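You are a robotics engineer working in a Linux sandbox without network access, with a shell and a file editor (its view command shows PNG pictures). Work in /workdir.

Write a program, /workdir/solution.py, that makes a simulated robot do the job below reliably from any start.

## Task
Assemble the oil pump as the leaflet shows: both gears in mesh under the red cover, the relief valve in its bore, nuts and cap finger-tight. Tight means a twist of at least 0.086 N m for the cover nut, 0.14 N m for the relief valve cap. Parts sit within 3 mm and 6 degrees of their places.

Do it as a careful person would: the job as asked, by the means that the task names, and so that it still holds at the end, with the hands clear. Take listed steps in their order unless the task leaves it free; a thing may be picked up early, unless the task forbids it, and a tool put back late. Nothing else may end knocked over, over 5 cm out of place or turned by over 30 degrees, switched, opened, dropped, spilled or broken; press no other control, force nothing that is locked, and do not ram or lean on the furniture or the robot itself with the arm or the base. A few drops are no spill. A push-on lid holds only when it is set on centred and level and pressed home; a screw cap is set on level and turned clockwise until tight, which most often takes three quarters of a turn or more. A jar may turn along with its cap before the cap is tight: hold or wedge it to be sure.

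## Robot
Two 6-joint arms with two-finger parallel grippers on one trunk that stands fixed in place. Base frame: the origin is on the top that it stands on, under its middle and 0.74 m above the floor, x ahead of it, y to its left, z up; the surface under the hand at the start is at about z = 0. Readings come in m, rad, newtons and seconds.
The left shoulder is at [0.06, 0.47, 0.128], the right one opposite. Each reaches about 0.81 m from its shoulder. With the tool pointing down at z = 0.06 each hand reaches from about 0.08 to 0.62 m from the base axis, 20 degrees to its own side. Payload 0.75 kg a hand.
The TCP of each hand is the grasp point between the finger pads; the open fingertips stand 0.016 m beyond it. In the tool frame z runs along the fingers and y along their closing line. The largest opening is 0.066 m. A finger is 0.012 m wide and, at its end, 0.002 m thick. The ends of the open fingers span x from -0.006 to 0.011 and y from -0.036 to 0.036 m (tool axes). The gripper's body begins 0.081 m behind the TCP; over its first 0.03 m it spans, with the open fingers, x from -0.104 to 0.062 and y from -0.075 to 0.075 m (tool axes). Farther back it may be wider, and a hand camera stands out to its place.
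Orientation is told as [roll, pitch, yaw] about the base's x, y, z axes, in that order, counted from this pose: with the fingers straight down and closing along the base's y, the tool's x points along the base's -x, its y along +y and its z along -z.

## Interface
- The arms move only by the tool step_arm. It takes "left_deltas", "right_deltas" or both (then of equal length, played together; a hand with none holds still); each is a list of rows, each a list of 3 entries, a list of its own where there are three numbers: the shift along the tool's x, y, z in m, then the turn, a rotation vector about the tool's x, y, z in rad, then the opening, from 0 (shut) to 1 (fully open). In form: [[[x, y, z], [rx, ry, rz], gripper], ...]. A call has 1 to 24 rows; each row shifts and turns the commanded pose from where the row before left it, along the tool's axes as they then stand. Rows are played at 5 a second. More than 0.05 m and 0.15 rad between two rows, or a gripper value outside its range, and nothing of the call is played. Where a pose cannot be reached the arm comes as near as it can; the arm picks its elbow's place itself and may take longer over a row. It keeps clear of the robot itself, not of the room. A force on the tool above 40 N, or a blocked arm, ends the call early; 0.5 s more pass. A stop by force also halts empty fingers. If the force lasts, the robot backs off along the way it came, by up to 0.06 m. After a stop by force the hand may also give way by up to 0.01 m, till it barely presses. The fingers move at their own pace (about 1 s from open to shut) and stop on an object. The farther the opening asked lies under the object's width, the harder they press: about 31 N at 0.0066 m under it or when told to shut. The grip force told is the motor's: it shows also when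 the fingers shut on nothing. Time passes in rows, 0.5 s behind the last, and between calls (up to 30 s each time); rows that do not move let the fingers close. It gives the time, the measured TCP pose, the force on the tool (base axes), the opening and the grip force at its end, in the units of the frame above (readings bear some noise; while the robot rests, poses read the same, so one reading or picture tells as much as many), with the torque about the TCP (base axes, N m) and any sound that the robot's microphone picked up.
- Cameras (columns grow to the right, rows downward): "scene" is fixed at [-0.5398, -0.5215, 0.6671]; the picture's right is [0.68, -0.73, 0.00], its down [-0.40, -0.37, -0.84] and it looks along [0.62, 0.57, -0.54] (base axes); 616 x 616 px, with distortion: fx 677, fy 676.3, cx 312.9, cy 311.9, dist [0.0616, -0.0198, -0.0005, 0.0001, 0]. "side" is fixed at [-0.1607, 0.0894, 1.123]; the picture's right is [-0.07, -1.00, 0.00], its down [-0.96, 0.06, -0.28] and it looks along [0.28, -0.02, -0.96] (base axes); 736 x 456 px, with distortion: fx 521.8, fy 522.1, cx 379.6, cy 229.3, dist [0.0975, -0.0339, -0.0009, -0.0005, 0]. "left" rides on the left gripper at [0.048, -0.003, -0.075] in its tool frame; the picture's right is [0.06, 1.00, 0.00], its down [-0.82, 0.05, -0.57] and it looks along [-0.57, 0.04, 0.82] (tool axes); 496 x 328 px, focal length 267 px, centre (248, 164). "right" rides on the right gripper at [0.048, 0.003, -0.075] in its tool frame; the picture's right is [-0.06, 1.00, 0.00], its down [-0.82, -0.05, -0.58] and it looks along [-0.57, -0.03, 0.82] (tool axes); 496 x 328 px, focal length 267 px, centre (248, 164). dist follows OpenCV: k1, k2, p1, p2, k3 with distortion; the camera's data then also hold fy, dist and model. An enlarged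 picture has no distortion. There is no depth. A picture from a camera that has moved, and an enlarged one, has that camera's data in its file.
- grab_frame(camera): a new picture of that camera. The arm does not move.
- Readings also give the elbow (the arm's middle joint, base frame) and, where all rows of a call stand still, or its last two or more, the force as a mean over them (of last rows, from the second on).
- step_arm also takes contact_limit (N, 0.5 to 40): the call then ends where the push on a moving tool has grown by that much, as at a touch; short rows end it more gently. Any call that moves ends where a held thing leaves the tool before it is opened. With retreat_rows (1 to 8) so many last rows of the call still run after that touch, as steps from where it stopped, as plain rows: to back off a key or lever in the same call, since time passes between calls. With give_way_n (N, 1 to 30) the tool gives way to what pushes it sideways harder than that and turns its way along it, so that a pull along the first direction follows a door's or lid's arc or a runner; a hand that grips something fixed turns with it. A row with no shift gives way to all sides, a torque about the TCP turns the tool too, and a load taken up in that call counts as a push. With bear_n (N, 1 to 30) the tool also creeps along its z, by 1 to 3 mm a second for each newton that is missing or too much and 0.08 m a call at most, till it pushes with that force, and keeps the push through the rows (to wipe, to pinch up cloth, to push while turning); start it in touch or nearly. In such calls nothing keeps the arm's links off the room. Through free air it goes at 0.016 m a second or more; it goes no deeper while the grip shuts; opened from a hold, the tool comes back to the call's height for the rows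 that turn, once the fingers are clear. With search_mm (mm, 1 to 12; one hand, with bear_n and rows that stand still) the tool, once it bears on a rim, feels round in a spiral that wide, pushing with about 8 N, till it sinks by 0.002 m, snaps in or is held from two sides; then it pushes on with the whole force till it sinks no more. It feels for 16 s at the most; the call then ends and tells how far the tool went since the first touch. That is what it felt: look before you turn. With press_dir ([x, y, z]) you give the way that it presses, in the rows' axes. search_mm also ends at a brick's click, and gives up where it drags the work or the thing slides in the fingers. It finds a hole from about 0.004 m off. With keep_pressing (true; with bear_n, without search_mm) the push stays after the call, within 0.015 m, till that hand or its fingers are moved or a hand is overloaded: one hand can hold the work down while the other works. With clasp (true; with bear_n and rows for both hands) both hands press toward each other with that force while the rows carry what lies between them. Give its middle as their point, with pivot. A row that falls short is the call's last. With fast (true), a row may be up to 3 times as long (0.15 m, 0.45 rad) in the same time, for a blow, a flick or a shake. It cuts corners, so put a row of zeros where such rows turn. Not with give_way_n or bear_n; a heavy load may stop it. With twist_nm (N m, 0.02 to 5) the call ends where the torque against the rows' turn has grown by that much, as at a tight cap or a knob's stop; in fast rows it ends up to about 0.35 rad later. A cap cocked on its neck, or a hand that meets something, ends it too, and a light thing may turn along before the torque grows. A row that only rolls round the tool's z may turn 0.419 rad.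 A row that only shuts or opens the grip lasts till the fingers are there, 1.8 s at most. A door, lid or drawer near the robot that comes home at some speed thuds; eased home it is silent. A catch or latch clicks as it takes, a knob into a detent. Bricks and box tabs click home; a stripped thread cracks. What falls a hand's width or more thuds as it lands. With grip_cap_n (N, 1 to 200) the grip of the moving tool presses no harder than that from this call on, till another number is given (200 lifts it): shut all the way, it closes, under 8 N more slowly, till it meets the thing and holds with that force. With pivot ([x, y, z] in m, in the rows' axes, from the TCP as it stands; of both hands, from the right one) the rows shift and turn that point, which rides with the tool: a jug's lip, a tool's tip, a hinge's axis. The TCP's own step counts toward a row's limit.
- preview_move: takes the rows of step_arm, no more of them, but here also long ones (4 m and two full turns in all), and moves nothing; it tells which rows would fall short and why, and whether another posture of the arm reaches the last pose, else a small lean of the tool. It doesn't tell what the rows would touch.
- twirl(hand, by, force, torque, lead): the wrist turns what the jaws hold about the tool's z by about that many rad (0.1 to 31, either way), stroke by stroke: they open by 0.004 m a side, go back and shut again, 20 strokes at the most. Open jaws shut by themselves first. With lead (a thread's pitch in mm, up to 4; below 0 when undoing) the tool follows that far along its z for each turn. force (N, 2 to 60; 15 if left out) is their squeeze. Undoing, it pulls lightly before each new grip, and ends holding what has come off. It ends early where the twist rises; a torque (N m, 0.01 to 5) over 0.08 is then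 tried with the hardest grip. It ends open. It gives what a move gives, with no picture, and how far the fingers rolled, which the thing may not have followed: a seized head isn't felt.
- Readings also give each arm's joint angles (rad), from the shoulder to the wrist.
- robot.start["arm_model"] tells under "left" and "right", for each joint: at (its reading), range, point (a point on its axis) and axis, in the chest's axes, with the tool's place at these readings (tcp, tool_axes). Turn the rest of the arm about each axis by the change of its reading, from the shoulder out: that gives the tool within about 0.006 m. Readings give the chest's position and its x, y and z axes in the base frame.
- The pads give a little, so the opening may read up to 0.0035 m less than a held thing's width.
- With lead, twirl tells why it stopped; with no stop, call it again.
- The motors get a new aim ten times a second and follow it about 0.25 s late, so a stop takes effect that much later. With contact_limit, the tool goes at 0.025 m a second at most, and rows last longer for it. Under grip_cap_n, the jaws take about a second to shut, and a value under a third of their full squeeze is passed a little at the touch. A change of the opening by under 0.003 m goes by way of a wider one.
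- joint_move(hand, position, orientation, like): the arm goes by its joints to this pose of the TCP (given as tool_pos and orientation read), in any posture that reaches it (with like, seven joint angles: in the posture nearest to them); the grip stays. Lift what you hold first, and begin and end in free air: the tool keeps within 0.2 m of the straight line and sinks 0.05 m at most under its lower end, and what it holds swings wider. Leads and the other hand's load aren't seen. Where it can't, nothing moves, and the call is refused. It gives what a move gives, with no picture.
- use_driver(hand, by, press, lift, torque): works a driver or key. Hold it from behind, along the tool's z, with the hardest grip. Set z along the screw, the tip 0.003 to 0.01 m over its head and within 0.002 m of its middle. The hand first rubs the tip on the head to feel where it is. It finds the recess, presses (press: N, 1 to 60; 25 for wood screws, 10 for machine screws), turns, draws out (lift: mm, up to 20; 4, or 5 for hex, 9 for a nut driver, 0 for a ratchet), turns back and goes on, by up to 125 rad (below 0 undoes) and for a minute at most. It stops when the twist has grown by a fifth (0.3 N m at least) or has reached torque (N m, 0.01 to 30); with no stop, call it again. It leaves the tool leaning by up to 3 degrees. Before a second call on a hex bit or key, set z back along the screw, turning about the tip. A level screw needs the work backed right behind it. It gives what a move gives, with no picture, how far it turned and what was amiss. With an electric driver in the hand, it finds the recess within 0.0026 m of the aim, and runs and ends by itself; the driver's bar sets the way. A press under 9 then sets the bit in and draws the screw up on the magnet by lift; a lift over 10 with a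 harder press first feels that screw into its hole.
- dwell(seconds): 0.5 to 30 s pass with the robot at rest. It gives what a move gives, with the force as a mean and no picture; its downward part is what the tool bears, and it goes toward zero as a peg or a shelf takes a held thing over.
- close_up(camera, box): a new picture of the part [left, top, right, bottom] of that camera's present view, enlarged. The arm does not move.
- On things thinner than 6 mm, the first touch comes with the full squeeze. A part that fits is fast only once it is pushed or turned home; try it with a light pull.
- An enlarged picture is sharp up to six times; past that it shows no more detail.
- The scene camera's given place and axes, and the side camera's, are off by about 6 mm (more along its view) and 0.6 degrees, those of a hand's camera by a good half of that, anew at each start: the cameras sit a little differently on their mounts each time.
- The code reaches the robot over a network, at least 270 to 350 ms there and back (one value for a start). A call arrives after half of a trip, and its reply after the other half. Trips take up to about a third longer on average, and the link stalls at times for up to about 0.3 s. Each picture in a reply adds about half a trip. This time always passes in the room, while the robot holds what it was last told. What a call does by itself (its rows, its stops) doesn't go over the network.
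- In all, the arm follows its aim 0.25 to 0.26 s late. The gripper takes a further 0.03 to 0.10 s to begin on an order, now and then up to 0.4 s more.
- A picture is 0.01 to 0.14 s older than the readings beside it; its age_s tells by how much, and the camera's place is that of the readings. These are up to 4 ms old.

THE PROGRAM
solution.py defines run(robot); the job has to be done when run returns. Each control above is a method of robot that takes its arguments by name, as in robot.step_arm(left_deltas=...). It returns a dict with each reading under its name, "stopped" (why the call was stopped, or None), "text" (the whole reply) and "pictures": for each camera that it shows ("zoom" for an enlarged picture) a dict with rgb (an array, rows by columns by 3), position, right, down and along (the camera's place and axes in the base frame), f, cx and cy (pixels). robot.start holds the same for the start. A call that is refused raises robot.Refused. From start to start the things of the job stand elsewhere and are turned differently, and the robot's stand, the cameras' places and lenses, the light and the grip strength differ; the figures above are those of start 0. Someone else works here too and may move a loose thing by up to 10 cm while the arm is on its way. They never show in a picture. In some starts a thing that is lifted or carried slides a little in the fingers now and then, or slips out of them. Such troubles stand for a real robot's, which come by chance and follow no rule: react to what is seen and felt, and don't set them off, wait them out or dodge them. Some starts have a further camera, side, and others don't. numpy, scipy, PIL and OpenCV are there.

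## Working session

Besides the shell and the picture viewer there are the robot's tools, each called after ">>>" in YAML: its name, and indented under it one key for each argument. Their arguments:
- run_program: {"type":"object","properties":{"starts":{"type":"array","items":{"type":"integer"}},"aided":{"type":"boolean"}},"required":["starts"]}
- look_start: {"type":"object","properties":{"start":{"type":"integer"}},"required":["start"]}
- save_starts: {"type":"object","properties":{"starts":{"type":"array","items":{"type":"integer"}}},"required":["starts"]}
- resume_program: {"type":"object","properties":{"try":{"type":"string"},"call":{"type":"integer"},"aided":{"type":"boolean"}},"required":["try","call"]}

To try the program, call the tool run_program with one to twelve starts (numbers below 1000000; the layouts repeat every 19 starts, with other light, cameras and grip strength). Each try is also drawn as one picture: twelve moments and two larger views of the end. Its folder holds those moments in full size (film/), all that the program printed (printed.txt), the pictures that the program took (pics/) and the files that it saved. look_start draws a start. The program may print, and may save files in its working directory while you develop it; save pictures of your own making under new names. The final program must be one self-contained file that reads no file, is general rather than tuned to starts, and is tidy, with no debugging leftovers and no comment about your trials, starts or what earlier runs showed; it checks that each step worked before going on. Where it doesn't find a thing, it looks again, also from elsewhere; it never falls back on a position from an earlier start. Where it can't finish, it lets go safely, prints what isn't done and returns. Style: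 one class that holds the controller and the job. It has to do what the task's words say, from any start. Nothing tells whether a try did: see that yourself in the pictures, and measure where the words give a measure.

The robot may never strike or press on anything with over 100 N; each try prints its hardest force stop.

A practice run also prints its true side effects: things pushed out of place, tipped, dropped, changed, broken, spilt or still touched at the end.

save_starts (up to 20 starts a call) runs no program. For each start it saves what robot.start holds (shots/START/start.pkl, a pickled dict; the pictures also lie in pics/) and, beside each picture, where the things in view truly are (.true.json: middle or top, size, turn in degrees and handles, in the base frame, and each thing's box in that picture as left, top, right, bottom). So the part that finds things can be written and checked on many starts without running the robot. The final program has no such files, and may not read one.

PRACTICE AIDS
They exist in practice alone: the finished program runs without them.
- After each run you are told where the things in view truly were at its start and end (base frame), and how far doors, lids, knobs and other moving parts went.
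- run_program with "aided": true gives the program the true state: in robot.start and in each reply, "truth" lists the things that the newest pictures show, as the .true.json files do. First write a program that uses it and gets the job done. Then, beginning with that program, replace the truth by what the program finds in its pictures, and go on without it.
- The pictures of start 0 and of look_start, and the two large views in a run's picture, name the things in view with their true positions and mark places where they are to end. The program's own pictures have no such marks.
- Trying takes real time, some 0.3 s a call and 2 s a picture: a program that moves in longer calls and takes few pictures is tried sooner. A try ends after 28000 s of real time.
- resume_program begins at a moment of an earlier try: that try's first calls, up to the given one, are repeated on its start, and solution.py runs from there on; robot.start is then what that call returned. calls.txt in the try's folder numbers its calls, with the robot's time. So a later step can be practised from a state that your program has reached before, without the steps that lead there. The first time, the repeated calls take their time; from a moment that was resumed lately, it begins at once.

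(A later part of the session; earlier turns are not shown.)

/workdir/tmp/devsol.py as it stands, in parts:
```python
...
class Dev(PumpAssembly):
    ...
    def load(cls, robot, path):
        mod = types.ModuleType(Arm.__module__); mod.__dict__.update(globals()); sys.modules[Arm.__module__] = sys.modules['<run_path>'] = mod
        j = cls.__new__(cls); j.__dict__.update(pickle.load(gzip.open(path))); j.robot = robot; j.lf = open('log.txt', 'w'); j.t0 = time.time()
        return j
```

>>> run_program:
  starts: [228,230,231,233,235,236,239,240,241,244]
  aided: true

```text
start 228: the program ran to its end; ended at 300 s after 153 calls; force stops 0; side effects: none; picture: runs/045_start228/film.png
truly, at the start (base frame, m): oil pump body middle [0.149, -0.045, 0.039], turned 102.0 degrees; drive gear middle [0.022, 0.153, 0.035], turned -53.0 degrees; idler gear middle [0.085, 0.231, 0.025], turned 46.0 degrees; pump cover middle [0.136, 0.121, 0.013], turned -46.0 degrees; relief plunger middle [0.048, -0.053, 0.018], turned 72.0 degrees; relief spring middle [0.148, -0.169, 0.014], turned 110.0 degrees; cover nut middle [0.16, -0.221, 0.006], turned 169.0 degrees; cover nut middle [0.317, -0.23, 0.006], turned -13.0 degrees; relief valve cap middle [0.047, -0.245, 0.017], turned 1.0 degrees; duct tape middle [0.5, -0.45, 0.024], turned -78.0 degrees; leaflet middle [0.423, 0.072, 0.133], turned -98.0 degrees
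truly, at the end (base frame, m): oil pump body middle [0.149, -0.045, 0.039], turned 102.0 degrees; drive gear middle [0.022, 0.153, 0.035], turned -53.0 degrees; idler gear middle [0.085, 0.231, 0.025], turned 46.0 degrees; pump cover middle [0.161, -0.043, 0.061], turned 102.0 degrees; relief plunger middle [0.048, -0.053, 0.018], turned 72.0 degrees; relief spring middle [0.148, -0.169, 0.014], turned 110.0 degrees; cover nut middle [0.16, -0.221, 0.006], turned 169.0 degrees; cover nut middle [0.317, -0.23, 0.006], turned -13.0 degrees; relief valve cap middle [0.047, -0.245, 0.017], turned 1.0 degrees; duct tape middle [0.5, -0.45, 0.024], turned -78.0 degrees; leaflet middle [0.423, 0.072, 0.133], turned -98.0 degrees
The oil pump is assembled.

start 230: the program ran to its end; ended at 421 s after 204 calls; force stops 0; side effects: none; picture: runs/045_start230/film.png
truly, at the start (base frame, m): oil pump body middle [0.203, -0.011, 0.039], turned 114.0 degrees; drive gear middle [0.118, -0.195, 0.035], turned -60.0 degrees; idler gear middle [0.182, 0.279, 0.025], turned -38.0 degrees; pump cover middle [0.092, 0.167, 0.013], turned -32.0 degrees; relief plunger middle [0.318, -0.403, 0.018], turned -127.0 degrees; relief spring middle [0.215, -0.137, 0.014], turned 153.0 degrees; cover nut middle [0.05, -0.103, 0.006], turned 62.0 degrees; cover nut middle [0.067, -0.255, 0.006], turned -72.0 degrees; relief valve cap middle [0.274, -0.124, 0.017], turned -3.0 degrees; leaflet middle [0.44, -0.085, 0.133], turned -92.0 degrees; duct tape middle [0.5, -0.45, 0.024], turned -78.0 degrees
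truly, at the end (base frame, m): oil pump body middle [0.203, -0.011, 0.039], turned 114.0 degrees; drive gear middle [0.118, -0.195, 0.035], turned -60.0 degrees; idler gear middle [0.182, 0.279, 0.025], turned -38.0 degrees; pump cover middle [0.213, -0.006, 0.061], turned 114.0 degrees; relief plunger middle [0.318, -0.403, 0.018], turned -127.0 degrees; relief spring middle [0.215, -0.137, 0.014], turned 153.0 degrees; cover nut middle [0.05, -0.103, 0.006], turned 62.0 degrees; cover nut middle [0.067, -0.255, 0.006], turned -72.0 degrees; relief valve cap middle [0.274, -0.124, 0.017], turned -3.0 degrees; duct tape middle [0.5, -0.45, 0.024], turned -78.0 degrees; leaflet middle [0.44, -0.085, 0.133], turned -92.0 degrees
The oil pump is assembled.

start 231: the program ran to its end; ended at 250 s after 117 calls; force stops 0; side effects: none; picture: runs/045_start231/film.png
truly, at the start (base frame, m): oil pump body middle [0.094, -0.198, 0.039], turned 147.0 degrees; drive gear middle [0.085, -0.016, 0.035], turned 67.0 degrees; idler gear middle [0.236, 0.399, 0.025], turned 71.0 degrees; pump cover middle [0.129, 0.204, 0.013], turned 170.0 degrees; relief plunger middle [0.272, -0.032, 0.018], turned 49.0 degrees; relief spring middle [0.143, -0.085, 0.014], turned -3.0 degrees; cover nut middle [0.119, -0.362, 0.006], turned 52.0 degrees; cover nut middle [0.39, -0.204, 0.006], turned 2.0 degrees; relief valve cap middle [0.235, 0.025, 0.017], turned -41.0 degrees; duct tape middle [0.5, -0.35, 0.024], turned -78.0 degrees; leaflet middle [0.447, 0.059, 0.133], turned -80.0 degrees
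truly, at the end (base frame, m): oil pump body middle [0.094, -0.198, 0.039], turned 147.0 degrees; drive gear middle [0.085, -0.016, 0.035], turned 67.0 degrees; idler gear middle [0.236, 0.399, 0.025], turned 71.0 degrees; pump cover middle [0.1, -0.188, 0.061], turned 147.0 degrees; relief plunger middle [0.272, -0.032, 0.018], turned 49.0 degrees; relief spring middle [0.143, -0.085, 0.014], turned -3.0 degrees; cover nut middle [0.119, -0.362, 0.006], turned 52.0 degrees; cover nut middle [0.39, -0.204, 0.006], turned 2.0 degrees; relief valve cap middle [0.235, 0.025, 0.017], turned -41.0 degrees; duct tape middle [0.5, -0.35, 0.024], turned -78.0 degrees; leaflet middle [0.447, 0.059, 0.133], turned -80.0 degrees
The oil pump is assembled.

start 233: the program ran to its end; ended at 292 s after 136 calls; force stops 0; side effects: none; picture: runs/045_start233/film.png
truly, at the start (base frame, m): oil pump body middle [0.181, 0.042, 0.039], turned -132.0 degrees; drive gear middle [0.188, 0.178, 0.035], turned -6.0 degrees; idler gear middle [0.003, 0.226, 0.025], turned 106.0 degrees; pump cover middle [0.101, 0.254, 0.013], turned 74.0 degrees; relief plunger middle [0.118, -0.206, 0.018], turned 131.0 degrees; relief spring middle [0.033, -0.115, 0.014], turned 91.0 degrees; cover nut middle [0.225, -0.075, 0.006], turned 115.0 degrees; cover nut middle [0.068, -0.33, 0.006], turned 70.0 degrees; relief valve cap middle [0.126, -0.101, 0.017], turned 77.0 degrees; leaflet middle [0.436, 0.095, 0.133], turned -89.0 degrees; duct tape middle [0.5, -0.35, 0.024], turned -78.0 degrees
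truly, at the end (base frame, m): oil pump body middle [0.181, 0.042, 0.039], turned -132.0 degrees; drive gear middle [0.188, 0.178, 0.035], turned -6.0 degrees; idler gear middle [0.003, 0.226, 0.025], turned 106.0 degrees; pump cover middle [0.172, 0.05, 0.061], turned -132.0 degrees; relief plunger middle [0.118, -0.206, 0.018], turned 131.0 degrees; relief spring middle [0.033, -0.115, 0.014], turned 91.0 degrees; cover nut middle [0.225, -0.075, 0.006], turned 115.0 degrees; cover nut middle [0.068, -0.33, 0.006], turned 70.0 degrees; relief valve cap middle [0.126, -0.101, 0.017], turned 77.0 degrees; duct tape middle [0.5, -0.35, 0.024], turned -78.0 degrees; leaflet middle [0.436, 0.095, 0.133], turned -89.0 degrees
The oil pump is assembled.

start 235: the program ran to its end; ended at 348 s after 182 calls; force stops 7, the hardest at 45 N; side effects: none; picture: runs/045_start235/film.png
truly, at the start (base frame, m): oil pump body middle [0.124, 0.108, 0.039], turned -84.0 degrees; drive gear middle [0.103, -0.03, 0.035], turned -17.0 degrees; idler gear middle [0.249, 0.239, 0.025], turned 165.0 degrees; pump cover middle [0.046, 0.316, 0.013], turned -1.0 degrees; relief plunger middle [0.32, -0.282, 0.018], turned -134.0 degrees; relief spring middle [0.297, 0.083, 0.014], turned 173.0 degrees; cover nut middle [0.142, -0.159, 0.006], turned -72.0 degrees; cover nut middle [0.183, -0.017, 0.006], turned 153.0 degrees; relief valve cap middle [0.233, -0.088, 0.017], turned -20.0 degrees; leaflet middle [0.432, 0.009, 0.133], turned -93.0 degrees; duct tape middle [0.5, -0.35, 0.024], turned -78.0 degrees
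truly, at the end (base frame, m): oil pump body middle [0.124, 0.108, 0.039], turned -84.0 degrees; drive gear middle [0.103, -0.03, 0.035], turned -17.0 degrees; idler gear middle [0.249, 0.239, 0.025], turned 165.0 degrees; pump cover middle [0.112, 0.107, 0.061], turned -84.0 degrees; relief plunger middle [0.32, -0.282, 0.018], turned -134.0 degrees; relief spring middle [0.297, 0.083, 0.014], turned 173.0 degrees; cover nut middle [0.142, -0.159, 0.006], turned -72.0 degrees; cover nut middle [0.183, -0.017, 0.006], turned 153.0 degrees; relief valve cap middle [0.233, -0.088, 0.017], turned -20.0 degrees; duct tape middle [0.5, -0.35, 0.024], turned -78.0 degrees
The oil pump is assembled.

start 236: the program ran to its end; ended at 237 s after 124 calls; force stops 0; side effects: none; picture: runs/045_start236/film.png
truly, at the start (base frame, m): oil pump body middle [0.133, -0.013, 0.039], turned -176.0 degrees; drive gear middle [0.031, -0.327, 0.028], turned -179.0 degrees; idler gear middle [0.161, -0.123, 0.025], turned -94.0 degrees; pump cover middle [0.203, -0.274, 0.013], turned 35.0 degrees; relief plunger middle [0.025, -0.104, 0.018], turned -116.0 degrees; relief spring middle [0.104, 0.257, 0.014], turned 96.0 degrees; cover nut middle [0.247, 0.09, 0.006], turned -126.0 degrees; cover nut middle [0.198, 0.348, 0.006], turned 70.0 degrees; relief valve cap middle [0.114, 0.121, 0.017], turned -137.0 degrees
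truly, at the end (base frame, m): oil pump body middle [0.133, -0.013, 0.039], turned -176.0 degrees; drive gear middle [0.031, -0.327, 0.028], turned -179.0 degrees; idler gear middle [0.161, -0.123, 0.025], turned -94.0 degrees; pump cover middle [0.131, -0.001, 0.061], turned -176.0 degrees; relief plunger middle [0.025, -0.104, 0.018], turned -116.0 degrees; relief spring middle [0.104, 0.257, 0.014], turned 96.0 degrees; cover nut middle [0.247, 0.09, 0.006], turned -126.0 degrees; cover nut middle [0.198, 0.348, 0.006], turned 70.0 degrees; relief valve cap middle [0.114, 0.121, 0.017], turned -137.0 degrees; door lever middle [0.511, -0.672, 0.281], turned to -0.0 degrees (shut 0.0, open 40.0)
truly, parts that move: door lever turns from 0 (shut) to 40 (open) degrees: -0 at the start, -0 to -0 on the way, -0 at the end
The oil pump is assembled.

start 239: the program ran to its end; ended at 282 s after 137 calls; force stops 0; side effects: none; picture: runs/045_start239/film.png
truly, at the start (base frame, m): oil pump body middle [0.203, -0.097, 0.039], turned -161.0 degrees; drive gear middle [0.278, 0.298, 0.035], turned 143.0 degrees; idler gear middle [0.203, 0.023, 0.025], turned 164.0 degrees; pump cover middle [0.039, 0.247, 0.013], turned 92.0 degrees; relief plunger middle [0.107, 0.082, 0.018], turned -33.0 degrees; relief spring middle [0.174, -0.326, 0.014], turned 67.0 degrees; cover nut middle [0.172, -0.228, 0.006], turned 131.0 degrees; cover nut middle [0.096, -0.2, 0.006], turned 173.0 degrees; relief valve cap middle [0.016, -0.151, 0.017], turned 121.0 degrees; duct tape middle [0.5, -0.45, 0.024], turned -78.0 degrees; leaflet middle [0.444, -0.047, 0.133], turned -104.0 degrees
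truly, at the end (base frame, m): oil pump body middle [0.202, -0.097, 0.039], turned -161.0 degrees; drive gear middle [0.278, 0.298, 0.035], turned 143.0 degrees; idler gear middle [0.203, 0.023, 0.025], turned 164.0 degrees; pump cover middle [0.199, -0.086, 0.061], turned -161.0 degrees; relief plunger middle [0.107, 0.082, 0.018], turned -33.0 degrees; relief spring middle [0.174, -0.326, 0.014], turned 67.0 degrees; cover nut middle [0.172, -0.228, 0.006], turned 131.0 degrees; cover nut middle [0.096, -0.2, 0.006], turned 173.0 degrees; relief valve cap middle [0.016, -0.151, 0.017], turned 121.0 degrees; duct tape middle [0.5, -0.45, 0.024], turned -78.0 degrees; leaflet middle [0.444, -0.047, 0.133], turned -104.0 degrees
The oil pump is assembled.

start 240: the program ran to its end; ended at 211 s after 105 calls; force stops 0; side effects: none; picture: runs/045_start240/film.png
truly, at the start (base frame, m): oil pump body middle [0.193, 0.005, 0.039], turned 12.0 degrees; drive gear middle [0.279, 0.379, 0.035], turned -128.0 degrees; idler gear middle [0.101, 0.198, 0.025], turned -76.0 degrees; pump cover middle [0.101, 0.289, 0.013], turned 7.0 degrees; relief plunger middle [0.258, 0.131, 0.018], turned -104.0 degrees; relief spring middle [0.041, -0.094, 0.014], turned 72.0 degrees; cover nut middle [-0.003, -0.216, 0.006], turned -84.0 degrees; cover nut middle [0.099, -0.126, 0.006], turned 53.0 degrees; relief valve cap middle [0.275, -0.154, 0.017], turned -123.0 degrees; leaflet middle [0.455, 0.107, 0.133], turned -91.0 degrees; duct tape middle [0.5, -0.35, 0.024], turned -78.0 degrees
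truly, at the end (base frame, m): oil pump body middle [0.193, 0.005, 0.039], turned 12.0 degrees; drive gear middle [0.279, 0.379, 0.035], turned -128.0 degrees; idler gear middle [0.101, 0.198, 0.025], turned -76.0 degrees; pump cover middle [0.196, -0.006, 0.061], turned 12.0 degrees; relief plunger middle [0.258, 0.131, 0.018], turned -104.0 degrees; relief spring middle [0.041, -0.094, 0.014], turned 72.0 degrees; cover nut middle [-0.003, -0.216, 0.006], turned -84.0 degrees; cover nut middle [0.099, -0.126, 0.006], turned 53.0 degrees; relief valve cap middle [0.275, -0.154, 0.017], turned -123.0 degrees; duct tape middle [0.5, -0.35, 0.024], turned -78.0 degrees; leaflet middle [0.455, 0.107, 0.133], turned -91.0 degrees
The oil pump is assembled.

start 241: the program ran to its end; ended at 271 s after 129 calls; force stops 0; side effects: none; picture: runs/045_start241/film.png
truly, at the start (base frame, m): oil pump body middle [0.224, -0.1, 0.039], turned 79.0 degrees; drive gear middle [0.074, -0.065, 0.035], turned 68.0 degrees; idler gear middle [0.267, 0.253, 0.025], turned -91.0 degrees; pump cover middle [0.032, 0.268, 0.013], turned -39.0 degrees; relief plunger middle [0.105, -0.33, 0.018], turned 62.0 degrees; relief spring middle [0.214, -0.34, 0.014], turned -39.0 degrees; cover nut middle [0.265, -0.236, 0.006], turned 64.0 degrees; cover nut middle [0.004, -0.285, 0.006], turned 52.0 degrees; relief valve cap middle [0.111, -0.194, 0.017], turned -174.0 degrees; duct tape middle [0.5, -0.45, 0.024], turned -78.0 degrees
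truly, at the end (base frame, m): oil pump body middle [0.224, -0.1, 0.039], turned 79.0 degrees; drive gear middle [0.074, -0.065, 0.035], turned 68.0 degrees; idler gear middle [0.267, 0.253, 0.025], turned -91.0 degrees; pump cover middle [0.235, -0.101, 0.061], turned 79.0 degrees; relief plunger middle [0.105, -0.33, 0.018], turned 62.0 degrees; relief spring middle [0.214, -0.34, 0.014], turned -39.0 degrees; cover nut middle [0.265, -0.236, 0.006], turned 64.0 degrees; cover nut middle [0.004, -0.285, 0.006], turned 52.0 degrees; relief valve cap middle [0.111, -0.194, 0.017], turned -174.0 degrees; duct tape middle [0.5, -0.45, 0.024], turned -78.0 degrees; leaflet middle [0.431, -0.05, 0.133], turned -94.0 degrees
The oil pump is assembled.

start 244: the program ran to its end; ended at 248 s after 131 calls; force stops 0; side effects: none; picture: runs/045_start244/film.png
truly, at the start (base frame, m): oil pump body middle [0.147, -0.063, 0.039], turned 174.0 degrees; drive gear middle [0.028, -0.13, 0.035], turned -3.0 degrees; idler gear middle [0.22, -0.378, 0.025], turned 162.0 degrees; pump cover middle [0.217, -0.2, 0.013], turned 15.0 degrees; relief plunger middle [0.289, 0.049, 0.018], turned 157.0 degrees; relief spring middle [0.019, 0.075, 0.014], turned 88.0 degrees; cover nut middle [0.115, 0.102, 0.006], turned -16.0 degrees; cover nut middle [0.174, 0.275, 0.006], turned -115.0 degrees; relief valve cap middle [0.168, 0.148, 0.017], turned 9.0 degrees
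truly, at the end (base frame, m): oil pump body middle [0.147, -0.063, 0.039], turned 174.0 degrees; drive gear middle [0.028, -0.13, 0.035], turned -3.0 degrees; idler gear middle [0.22, -0.378, 0.025], turned 162.0 degrees; pump cover middle [0.149, -0.051, 0.061], turned 174.0 degrees; relief plunger middle [0.289, 0.049, 0.018], turned 157.0 degrees; relief spring middle [0.019, 0.075, 0.014], turned 88.0 degrees; cover nut middle [0.115, 0.102, 0.006], turned -16.0 degrees; cover nut middle [0.174, 0.275, 0.006], turned -115.0 degrees; relief valve cap middle [0.168, 0.148, 0.017], turned 9.0 degrees; door lever middle [0.511, -0.672, 0.281], turned to -0.0 degrees (shut 0.0, open 40.0)
truly, parts that move: door lever turns from 0 (shut) to 40 (open) degrees: -0 at the start, -0 to -0 on the way, -0 at the end
The oil pump is assembled.
```

```bash
cd /workdir && cp tmp/good_042.py solution.py; rm -rf tmp/src_045; cp -r src tmp/src_045; for s in 228 230 231 233 236 239 240 241 244; do echo "== $s"; sed -n '/surveyed/,$p' runs/045_start$s/log.txt | grep -h "SETBACK\|INDUCE\|PUT DOWN\|found_cover" | sed 's/share.*yaw//; s/\[.*//; s/^[^ ]* //; s/lm.*//' | tr '\n' ';' | cut -c1-700; echo; done; sed -n '/surveyed/,$p' runs/045_start235/log.txt | grep -v "settle\|hold change\|boss" | cut -c1-190 | head -90
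```

```text
== 228
INDUCED 118;#32 found_cover  65.6 tilt 170.0 ;PUT DOWN cover 68 ;#39 found_cover  -2.8 tilt 0.0 ;SETBACK the left arm was stopped: stopped in row 9 (left hand): the held thing left the tool; the commanded pose is now the measured one;#44 found_cover  28.5 tilt 0.0 ;

== 230
INDUCED 110;#29 found_cover  -88.7 tilt 8.7 ;SETBACK the cover calls for another grip;SETBACK the cover has left the fingers;#34 found_cover  92.3 tilt 168.6 ;PUT DOWN cover 180 ;SETBACK the cover calls for another grip;PUT DOWN cover 68 ;SETBACK the left arm was stopped: stopped in row 7 (left hand): the held thing left the tool; the commanded pose is now the measured one;#46 found_cover  153.4 tilt 173.4 ;PUT DOWN cover 68 ;#53 found_cover  39.4 tilt 0.0 ;

== 231
INDUCED 118;#32 found_cover  121.5 tilt 0.0 ;

== 233
INDUCED 110;#30 found_cover  68.6 tilt 0.0 ;#32 found_cover  67.7 tilt 170.6 ;SETBACK the cover was not where it had been;PUT DOWN cover 68 ;#39 found_cover  47.8 tilt 0.0 ;

== 236
INDUCED 118;#32 found_cover  42.0 tilt 169.8 ;PUT DOWN cover 68 ;#39 found_cover  -62.2 tilt 0.0 ;

== 239
INDUCED 110;#33 found_cover  -174.5 tilt 6.8 ;SETBACK the cover calls for another grip;PUT DOWN cover 78 ;#41 found_cover  -87.3 tilt 0.0 ;

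== 240
INDUCED 110;#31 found_cover  9.3 tilt 0.0 ;

== 241
INDUCED 118;#29 found_cover  -61.1 tilt 170.0 ;PUT DOWN cover 68 ;#36 found_cover  55.3 tilt 0.0 ;

== 244
INDUCED 118;#34 found_cover  -29.9 tilt 170.7 ;PUT DOWN cover 68 ;#41 found_cover  60.4 tilt 0.0 ;

48:112/190 STATE surveyed cpu 36.777
48:112/190 left [ 7.21 -0.19 -1.28 -0.3   0.26  0.01] [ 0.37 -0.39 -0.4  -1.89  0.09 -0.63  0.    0.07 -0.03 -0.05  0.    0.  ] [ 0.73  1.45 -1.05  0.04 -0.72 -3.26] [ 0.34 -0.26 -3.23  1.27
48:112/190 right [ 2.54 -1.65 -4.11 -0.33  0.22  0.12] [-1.66 -0.63  0.54  3.93  1.56 -1.44  0.   -0.03  0.05 -0.09  0.02  0.  ] [-0.49 -0.12  0.72  0.06 -1.46 -0.66] [-0.73 -0.58 -0.73  0.4
49:122/203 travel left 4 [ 91.4  276.38  75.39] [ 0.26  1.8   0.25  0.29 -0.11 -0.12]
50:122/204 #25 look_cover share 0.907 637 T [ 49.48 318.4    0.04] yaw -1.4 tilt 0.0 lm 0
53:127/207 #26 look_cover share 0.892 493 T [ 48.7  318.36  -0.  ] yaw -1.2 tilt 0.0 lm 0
59:137/215 SETBACK the left arm was stopped: stopped in row 3 (left hand): the force on the tool passed its limit at 40 N (the readings are from after the stop); the commanded pose is now th
62:142/219 PLAN cover left 52.5 lean 15.0 direct True
62:142/219 ANCHOR left [  0.76   6.85  12.16   0.26 -10.5   -1.29]
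64:147/221 travel left 4 [ 61.21 300.8   85.76] [ 0.13 -0.78  2.16 -0.17 -0.13 -0.02]
65:147/221     TRUE cover [ 45. 318.   0.] 0.0 0
65:147/222 #27 look_cover share 0.971 484 T [ 49.14 319.25  -0.03] yaw -1.0 tilt 0.0 lm 0
67:149/223 #28 look_cover share 0.964 440 T [ 48.6  319.24  -0.04] yaw -1.0 tilt 0.0 lm 0
71:156/228 SETBACK the left arm was stopped: stopped in row 2 (left hand): the force on the tool passed its limit at 45 N (the readings are from after the stop); the commanded pose is now th
74:161/231 PLAN cover left 52.5 lean 15.0 direct True
74:161/231 ANCHOR left [ 0.38  1.46  3.63 -2.57 -7.37 -0.6 ]
76:164/232 travel left 4 [ 61.17 301.72  85.72] [ 0.29 -0.41  0.24 -0.24 -0.15 -0.27]
77:164/233     TRUE cover [ 45. 318.   0.] -1.0 0
77:164/233 #29 look_cover share 0.974 492 T [ 49.05 319.97  -0.14] yaw -1.6 tilt 0.0 lm 0
79:166/235 #30 look_cover share 0.943 437 T [ 48.6  319.67   0.35] yaw -1.6 tilt 0.0 lm 0
83:174/239 SETBACK the left arm was stopped: stopped in row 3 (left hand): the force on the tool passed its limit at 41 N (the readings are from after the stop); the commanded pose is now th
86:179/244 PLAN cover left 52.5 lean 15.0 direct True
86:179/244 ANCHOR left [ 1.59  5.11  2.88 -1.59 -8.3   2.28]
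89:187/248 travel left 4 [ 62.96 287.58  87.67] [-0.95 -0.76  0.44 -0.6   0.1  -0.04]
90:187/249     TRUE cover [ 46. 318.   0.] -1.0 0
90:187/249 #31 look_cover share 0.927 685 T [ 47.5  318.9   -0.12] yaw -1.4 tilt 0.0 lm 0
92:190/252 #32 look_cover share 0.899 632 T [ 47.75 318.63  -0.22] yaw -1.3 tilt 0.0 lm 0
94:194/254 SETBACK the left arm was stopped: stopped in row 3 (left hand): the force on the tool passed its limit at 40 N (the readings are from after the stop); the commanded pose is now th
97:199/258 PLAN cover left 52.5 lean 15.0 direct True
97:199/258 ANCHOR left [-0.8   2.61  0.91  1.86 -2.58 -0.05]
100:208/262 travel left 4 [ 69.48 300.81  85.56] [-0.45 -0.97  1.86  0.06  0.14 -0.33]
101:208/263     TRUE cover [ 47. 317.   0.] -1.0 0
101:208/263 #33 look_cover share 0.954 519 T [ 49.39 317.88  -0.03] yaw -1.2 tilt 0.0 lm 0
103:211/265 #34 look_cover share 0.932 454 T [ 48.76 318.11  -0.28] yaw -1.4 tilt 0.0 lm 0
106:216/269 SETBACK the left arm was stopped: stopped in row 3 (left hand): the force on the tool passed its limit at 42 N (the readings are from after the stop); the commanded pose is now t
109:222/272 PLAN cover left 52.5 lean 15.0 direct True
109:222/272 ANCHOR left [ 1.37  2.5   1.77  0.36 -4.29  0.47]
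112:231/276 travel left 4 [ 62.84 306.07  87.03] [-0.07 -0.35  0.99  0.16 -0.31  0.13]
113:231/277     TRUE cover [ 49. 318.   0.] 0.0 0
113:231/277 #35 look_cover share 0.922 683 T [ 51.44 318.75   0.09] yaw -0.9 tilt 0.0 lm 11
115:233/279 #36 look_cover share 0.884 636 T [ 51.07 318.36   0.11] yaw -1.0 tilt 0.0 lm 11
120:242/284 SETBACK the left arm was stopped: stopped in row 3 (left hand): the force on the tool passed its limit at 45 N (the readings are from after the stop); the commanded pose is now t
123:247/287 PLAN cover left 52.5 lean 15.0 direct True
123:247/287 ANCHOR left [ 1.48  4.83  5.34  0.   -8.74  1.82]
127:261/294 travel left 4 [ 76.22 287.55  87.43] [-0.23 -1.22  3.55 -0.34 -0.03 -0.09]
128:261/295 #37 look_cover share 0.944 641 T [ 50.84 318.77  -0.03] yaw -1.1 tilt 0.0 lm 11
130:264/297 #38 look_cover share 0.938 469 T [ 50.96 318.57  -0.23] yaw -1.3 tilt 0.0 lm 11
134:271/301 SETBACK the left arm was stopped: stopped in row 3 (left hand): the force on the tool passed its limit at 42 N (the readings are from after the stop); the commanded pose is now t
137:276/305 PLAN cover left 52.5 lean 15.0 direct True
137:276/305 ANCHOR left [-1.31  3.62  2.32  0.59 -2.12  1.23]
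140:285/309 travel left 4 [ 72.71 300.79  85.55] [ 0.07 -0.82  1.12  0.24  0.08 -0.05]
141:285/309     TRUE cover [ 51. 318.   0.] 0.0 0
141:285/310 #39 look_cover share 0.963 519 T [ 52.8  318.75   0.13] yaw -0.6 tilt 0.0 lm 11
143:288/311 #40 look_cover share 0.95 456 T [ 52.28 318.87  -0.21] yaw -0.5 tilt 0.0 lm 11
150:300/320 gap 21.0 force 32.5
151:300/320     TRUE cover [ 51. 320.   1.] 0.0 0
151:300/320 #41 held_cover share 0.946 425 T [ 51.9  320.82   0.39] yaw -0.7 tilt 0.7 lm None
153:302/322     TRUE cover [ 53. 314.  31.] 0.0 0
153:302/322 #42 held_cover share 0.925 425 T [ 53.95 314.77  31.07] yaw -1.2 tilt 0.4 lm None
153:302/322 ANCHOR left [ -1.99  14.58   6.37   2.86 -14.2    0.9 ]
155:308/326 travel left 4 [108.64  87.32 142.05] [ 0.86 -1.08  2.44 -1.03 -0.14 -0.16]
156:308/327     TRUE cover [111. 108. 105.] -84.0 1
156:308/327 #43 held_cover share 0.925 425 T [111.76 108.87 106.91] yaw -84.7 tilt 0.9 lm None
157:308/328 glimpse [ 0.01 -0.69  0.14  0.   -0.   -0.08]
157:308/328 #44 lost_glimpse share 0.918 478 T [112.85 106.59   0.14] yaw -84.9 tilt 0.0 lm 6
160:312/331     TRUE cover [112. 107.  89.] -84.0 0
160:312/331 #45 held_cover share 0.932 425 T [111.98 107.43  88.53] yaw -84.5 tilt 0.2 lm None
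161:312/332     TRUE cover [112. 107.  89.] -84.0 1
161:312/332 glimpse [-0.52  0.03 -0.1   0.    0.   -0.12]
161:312/332 #46 lost_glimpse share 0.916 369 T [112.33 106.62   0.04] yaw -85.1 tilt 0.0 lm 6
168:324/339 lower [ -0.79  -0.41 -30.91  -0.15  -0.19   0.03] [-0.5, -1.7, 2.4]
169:325/340 lower [ -0.44   0.12 -25.26  -0.13  -0.03  -0.06] [0.6, -1.7, 2.4]
170:326/342 lower [ -0.08  -0.2  -19.62  -0.2   -0.01   0.  ] [1.4, -2.3, 2.2]
171:328/343 lower [  0.16  -0.2  -14.27  -0.12   0.03   0.11] [-0.1, -1.9, 1.7]
172:329/344 lower [-0.4  -0.09 -8.59 -0.13  0.15 -0.23] [-0.8, -1.8, 2.6]
173:331/345 lower [-0.08  0.15 -2.72  0.26  0.02 -0.17] [0.3, -1.5, 2.3]
174:332/346 lower [-0.01 -0.57 -0.96  0.23  0.01 -0.16] [-1.9, -0.9, 4.3]
175:334/347 lower [-0.02 -0.19 -0.97  0.07  0.   -0.13] [-1.4, 10.5, -2.2]
175:334/347 SHORT cover -0.027
179:339/350     TRUE cover [112. 107.  48.] -84.0 0
179:339/350 #47 look_body share 0.837 478 T [112.63 106.62   0.08] yaw -85.0 tilt 0.0 lm 6
180:339/351 on body [-0.44 -0.23 -0.46  0.08 -0.11  0.25] 0.948
180:339/351 #48 onbody_cover share 0.948 481 T [112.37 107.04  47.62] yaw -84.8 tilt 0.1 lm None
180:339/352 STATE DONE cover cpu 49.034
180:339/352 left [ 9.24 -3.04 -1.   -0.39  0.04  0.02] [ 1.18  0.3  -0.66 -2.06  0.41  0.56  0.    0.03 -0.11 -0.18  0.07  0.  ] [ 0.15  4.43  2.09 -0.78  1.93  2.1 ] [-1.09 -6.29 -7.11 -3.4
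180:339/352 right [ 2.53 -1.67 -4.14 -0.34  0.24  0.12] [-1.57 -0.68  0.59  3.9   1.6  -1.69  0.   -0.04  0.05 -0.08  0.02  0.  ] [-0.49 -0.12  0.72  0.06 -1.46 -0.66] [-0.73 -0.58 -0.73  0.
182:348/356 travel left 4 [330. 470. 170.] [ 1.59 -0.67 -0.33 -0.14 -0.05  0.2 ]
182:348/356 STATE end cpu 49.164
182:348/356 left [ 9.24 -3.04 -1.   -0.39  0.04  0.02] [ 1.18  0.3  -0.66 -2.06  0.41  0.56  0.    0.03 -0.11 -0.18  0.07  0.  ] [0.25 5.18 0.88 0.09 1.1  3.36] [-0.85 -4.54 -7.63 -3.05 -2.0
182:348/356 right [ 2.53 -1.67 -4.14 -0.34  0.24  0.12] [-1.57 -0.68  0.59  3.9   1.6  -1.69  0.   -0.04  0.05 -0.08  0.02  0.  ] [-0.49 -0.12  0.72  0.06 -1.46 -0.66] [-0.73 -0.58 -0.73  0.
```

```bash
cd /workdir && for d in runs/0[2-4]*; do s=${d##*start}; if [ $((s%19)) = 7 ] && [ -f $d/log.txt ]; then echo $d $(grep -A2 -m1 "PLAN cover" $d/log.txt | grep -v ANCHOR | cut -c1-70 | tr '\n' ' '); fi; done 2>/dev/null; grep -l "passed its limit" runs/0[2-4]*/log.txt; sed -n '/^62:/,/^86:/p' runs/045_start235/log.txt | cut -c1-300; ls runs/045_start235/film; python3 - <<'E'
import pickle,numpy as np
np.set_printoptions(precision=3,suppress=True,linewidth=200)
for m in pickle.load(open('runs/045_start235/moves.pkl','rb')):
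    if 120<m[1]<176 or 280<m[1]<303: print(m[0],round(m[1],1),'aim',m[3],'miss',(m[4]-m[3])*1e3)
E
```

```text
runs/024_start7 111:208/356 PLAN cover 69.046 left 52.5 True 112:216/360 travel left 4 [ 65.53 298.71 85.78] [ 0.2 1.38 0.07 -0 113:216/361 #46 look_cover share 0.978 495 T [ 47.92 317.18 0.3 ] ya
runs/027_start26 243:559/1072 PLAN cover 68.782 left 52.5 True 244:568/1077 travel left 4 [ 64.38 298.94 85.78] [-0.12 1.23 -0.14 245:568/1078 #76 look_cover share 0.983 478 T [ 47.72 317.67 0.33] y
runs/028_start45 155:310/550 PLAN cover left 52.5 lean 15.0 direct True 156:319/553 travel left 4 [ 65.02 299.43 85.78] [ 1.06 0.65 -1.08 0 157:319/554 #59 look_cover share 0.99 495 T [ 48.11 317.6 0.09] yaw
runs/030_start64 116:270/553 PLAN cover left 52.5 lean 15.0 direct True 117:279/559 travel left 4 [ 63.5 299.86 85.77] [-0.18 0.53 0.61 -0 118:279/561 #47 look_cover share 0.972 499 T [ 48.11 317.98 -0.22] ya
runs/033_start83 127:276/655 PLAN cover left 52.5 lean 15.0 direct True 128:285/659 travel left 4 [ 64.51 299.81 85.77] [-0.27 0.41 -0. -0 129:285/661 #45 look_cover share 0.98 496 T [ 47.74 317.93 0.24] yaw
runs/035_start102 102:218/424 PLAN cover left 52.5 lean 15.0 direct True 103:226/431 travel left 4 [ 63.69 299.33 85.77] [-0.37 1.2 -0.52 -0 104:226/432 #46 look_cover share 0.975 481 T [ 47.27 317.79 -0.04] ya
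runs/038_start140 113:209/359 PLAN cover left 52.5 lean 15.0 direct True 114:217/362 travel left 4 [ 64.94 299.15 85.77] [-0.99 0.9 -0.5 0 115:217/364 #46 look_cover share 0.98 496 T [ 47.54 317.6 0.26] yaw
runs/040_start178 127:261/526 PLAN cover left 52.5 lean 15.0 direct True 128:270/531 travel left 4 [ 62.9 299.17 85.76] [ 1.48 0.67 0.41 -0 129:270/532 #49 look_cover share 0.99 498 T [ 47.14 317.76 -0.17] yaw
runs/041_start197 175:444/1016 PLAN cover left 52.5 lean 15.0 direct True 176:450/1018 travel left 4 [ 64.94 299. 85.77] [ 0.8 0.35 -0.06 177:450/1019 #58 look_cover share 0.976 497 T [ 48.27 318.04 0.39] y
runs/044_start216 105:228/402 PLAN cover left 52.5 lean 15.0 direct True 105:228/402 ROOM 29.612 106:236/405 travel left 4 [ 63.6 299.16 85.78] [ 0.63 1.49 -0.19 0
runs/045_start235 62:142/219 PLAN cover left 52.5 lean 15.0 direct True 64:147/221 travel left 4 [ 61.21 300.8 85.76] [ 0.13 -0.78 2.16 -0.
runs/026_start33/log.txt
runs/027_start19/log.txt
runs/028_start29/log.txt
runs/028_start44/log.txt
runs/028_start47/log.txt
runs/029_start53/log.txt
runs/030_start17/log.txt
runs/039_start156/log.txt
runs/045_start235/log.txt
62:142/219 PLAN cover left 52.5 lean 15.0 direct True
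62:142/219 ANCHOR left [  0.76   6.85  12.16   0.26 -10.5   -1.29]
64:147/221 travel left 4 [ 61.21 300.8   85.76] [ 0.13 -0.78  2.16 -0.17 -0.13 -0.02]
65:147/221     TRUE cover [ 45. 318.   0.] 0.0 0
65:147/222 boss 0.975 0.971
65:147/222 #27 look_cover share 0.971 484 T [ 49.14 319.25  -0.03] yaw -1.0 tilt 0.0 lm 0
66:149/223 settle 1 [ 0.27 -0.01  0.32 -0.1  -0.13  0.13]
67:149/223 boss 0.936 0.964
67:149/223 #28 look_cover share 0.964 440 T [ 48.6  319.24  -0.04] yaw -1.0 tilt 0.0 lm 0
70:155/227 settle 3 [-0.09  0.3  -1.6   0.01 -0.   -0.24]
71:156/228 SETBACK the left arm was stopped: stopped in row 2 (left hand): the force on the tool passed its limit at 45 N (the readings are from after the stop); the commanded pose is now the measured one
74:161/231 PLAN cover left 52.5 lean 15.0 direct True
74:161/231 ANCHOR left [ 0.38  1.46  3.63 -2.57 -7.37 -0.6 ]
76:164/232 travel left 4 [ 61.17 301.72  85.72] [ 0.29 -0.41  0.24 -0.24 -0.15 -0.27]
77:164/233     TRUE cover [ 45. 318.   0.] -1.0 0
77:164/233 boss 0.955 0.974
77:164/233 #29 look_cover share 0.974 492 T [ 49.05 319.97  -0.14] yaw -1.6 tilt 0.0 lm 0
78:166/234 settle 1 [-0.11 -0.9   0.61 -0.11  0.04 -0.08]
79:166/235 boss 0.898 0.943
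79:166/235 #30 look_cover share 0.943 437 T [ 48.6  319.67   0.35] yaw -1.6 tilt 0.0 lm 0
83:174/239 SETBACK the left arm was stopped: stopped in row 3 (left hand): the force on the tool passed its limit at 41 N (the readings are from after the stop); the commanded pose is now the measured one
86:179/244 PLAN cover left 52.5 lean 15.0 direct True
00_0s.png
01_19s.png
02_47s.png
03_78s.png
04_98s.png
05_122s.png
06_147s.png
07_174s.png
08_206s.png
09_259s.png
10_308s.png
11_348s.png
left 122.5 aim [1.264 0.152 2.144 0.17  1.613 0.16 ] miss [ 0.033  2.026 -3.99   3.89  -2.175 -0.798]
left 125.1 aim [1.275 0.178 2.251 0.186 1.48  0.143] miss [ 0.838 -1.579 -4.587  0.92  -3.932 -0.675]
left 126.6 aim [1.275 0.178 2.251 0.186 1.48  0.143] miss [ 0.828  5.061 -2.554  0.768  3.644 -2.294]
left 129.0 aim [1.286 0.189 2.325 0.199 1.394 0.136] miss [ -1.445  -2.241 -12.611  -1.691  10.614  -2.74 ]
left 130.5 aim [1.286 0.189 2.325 0.199 1.394 0.136] miss [ -1.09   -2.667 -11.047  -1.372   9.447  -2.749]
left 131.9 aim [1.286 0.189 2.325 0.199 1.394 0.136] miss [-1.084 -5.69  -8.29  -0.363  7.209  0.113]
left 133.4 aim [1.286 0.189 2.325 0.199 1.394 0.136] miss [-0.093 -6.21  -6.66  -0.412  6.36   0.627]
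left 134.9 aim [1.286 0.189 2.325 0.199 1.394 0.136] miss [-0.146 -7.479 -4.739  0.032  6.167  0.526]
left 140.0 aim [1.266 0.166 2.214 0.188 1.523 0.142] miss [ 1.119 -6.236 -2.742 -0.569  2.172  0.132]
left 146.6 aim [ 1.615 -0.322  2.435 -0.025  1.295 -0.203] miss [-1.373  4.137  5.356  2.039 -6.697 -1.815]
left 149.2 aim [ 1.606 -0.251  2.535 -0.03   1.125 -0.195] miss [-0.322  2.062 -0.283  1.764 -0.396 -3.807]
left 151.7 aim [ 1.604 -0.214  2.574 -0.034  1.048 -0.191] miss [-1.501 -2.049 -5.419  0.92  10.848  1.595]
left 153.2 aim [ 1.604 -0.214  2.574 -0.034  1.048 -0.191] miss [-1.54  -3.936 -4.003  1.012  9.319  1.53 ]
left 154.6 aim [ 1.604 -0.214  2.574 -0.034  1.048 -0.191] miss [-1.595 -4.218 -3.39   1.105  7.559  1.469]
left 159.2 aim [ 1.61  -0.288  2.485 -0.026  1.206 -0.197] miss [ 4.817 -1.855 -6.795  3.425  8.862  6.424]
left 163.8 aim [ 1.616 -0.321  2.438 -0.024  1.293 -0.197] miss [-2.198  2.514 -0.486  3.559  2.144  0.6  ]
left 166.5 aim [ 1.61  -0.253  2.537 -0.032  1.123 -0.2  ] miss [-0.087  0.311  2.842 -0.322 -1.116  1.629]
left 168.9 aim [ 1.607 -0.217  2.578 -0.036  1.046 -0.197] miss [-0.928 -5.248 -4.056  0.962  9.665 -3.369]
left 170.4 aim [ 1.607 -0.217  2.578 -0.036  1.046 -0.197] miss [-0.966 -5.863 -3.314  1.009  8.176 -3.405]
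left 171.8 aim [ 1.607 -0.217  2.578 -0.036  1.046 -0.197] miss [-0.967 -5.714 -3.241  1.01   8.008 -3.403]
left 285.2 aim [ 1.438 -0.323  2.441  0.071  1.288  0.105] miss [ 0.514 -3.979  6.842 -0.487 -7.215  1.429]
left 287.9 aim [ 1.43  -0.256  2.539  0.074  1.122  0.1  ] miss [ 1.335  4.611  2.301 -2.619 -4.051 -2.685]
left 290.3 aim [ 1.434 -0.22   2.58   0.077  1.045  0.101] miss [ 1.777 -6.935 -3.436 -1.925  7.657  1.281]
left 291.7 aim [ 1.434 -0.22   2.58   0.077  1.045  0.101] miss [ 0.923 -6.78  -3.328 -0.73   7.438 -0.48 ]
left 293.2 aim [ 1.434 -0.22   2.58   0.077  1.045  0.101] miss [ 0.923 -6.78  -3.328 -0.73   7.438 -0.48 ]
left 294.8 aim [ 1.434 -0.22   2.58   0.077  1.045  0.101] miss [ 0.283 -6.569 -3.356 -0.05   7.628 -0.06 ]
left 296.7 aim [ 1.434 -0.22   2.58   0.077  1.045  0.101] miss [ 0.963 -8.699 -3.046 -0.333  7.766 -0.513]
left 298.2 aim [ 1.434 -0.22   2.58   0.077  1.045  0.101] miss [ 0.963 -8.699 -3.046 -0.333  7.766 -0.513]
left 301.9 aim [ 1.432 -0.289  2.523  0.072  1.175  0.101] miss [  1.259 -14.491 -15.062  -4.906  22.372  -3.616]
```

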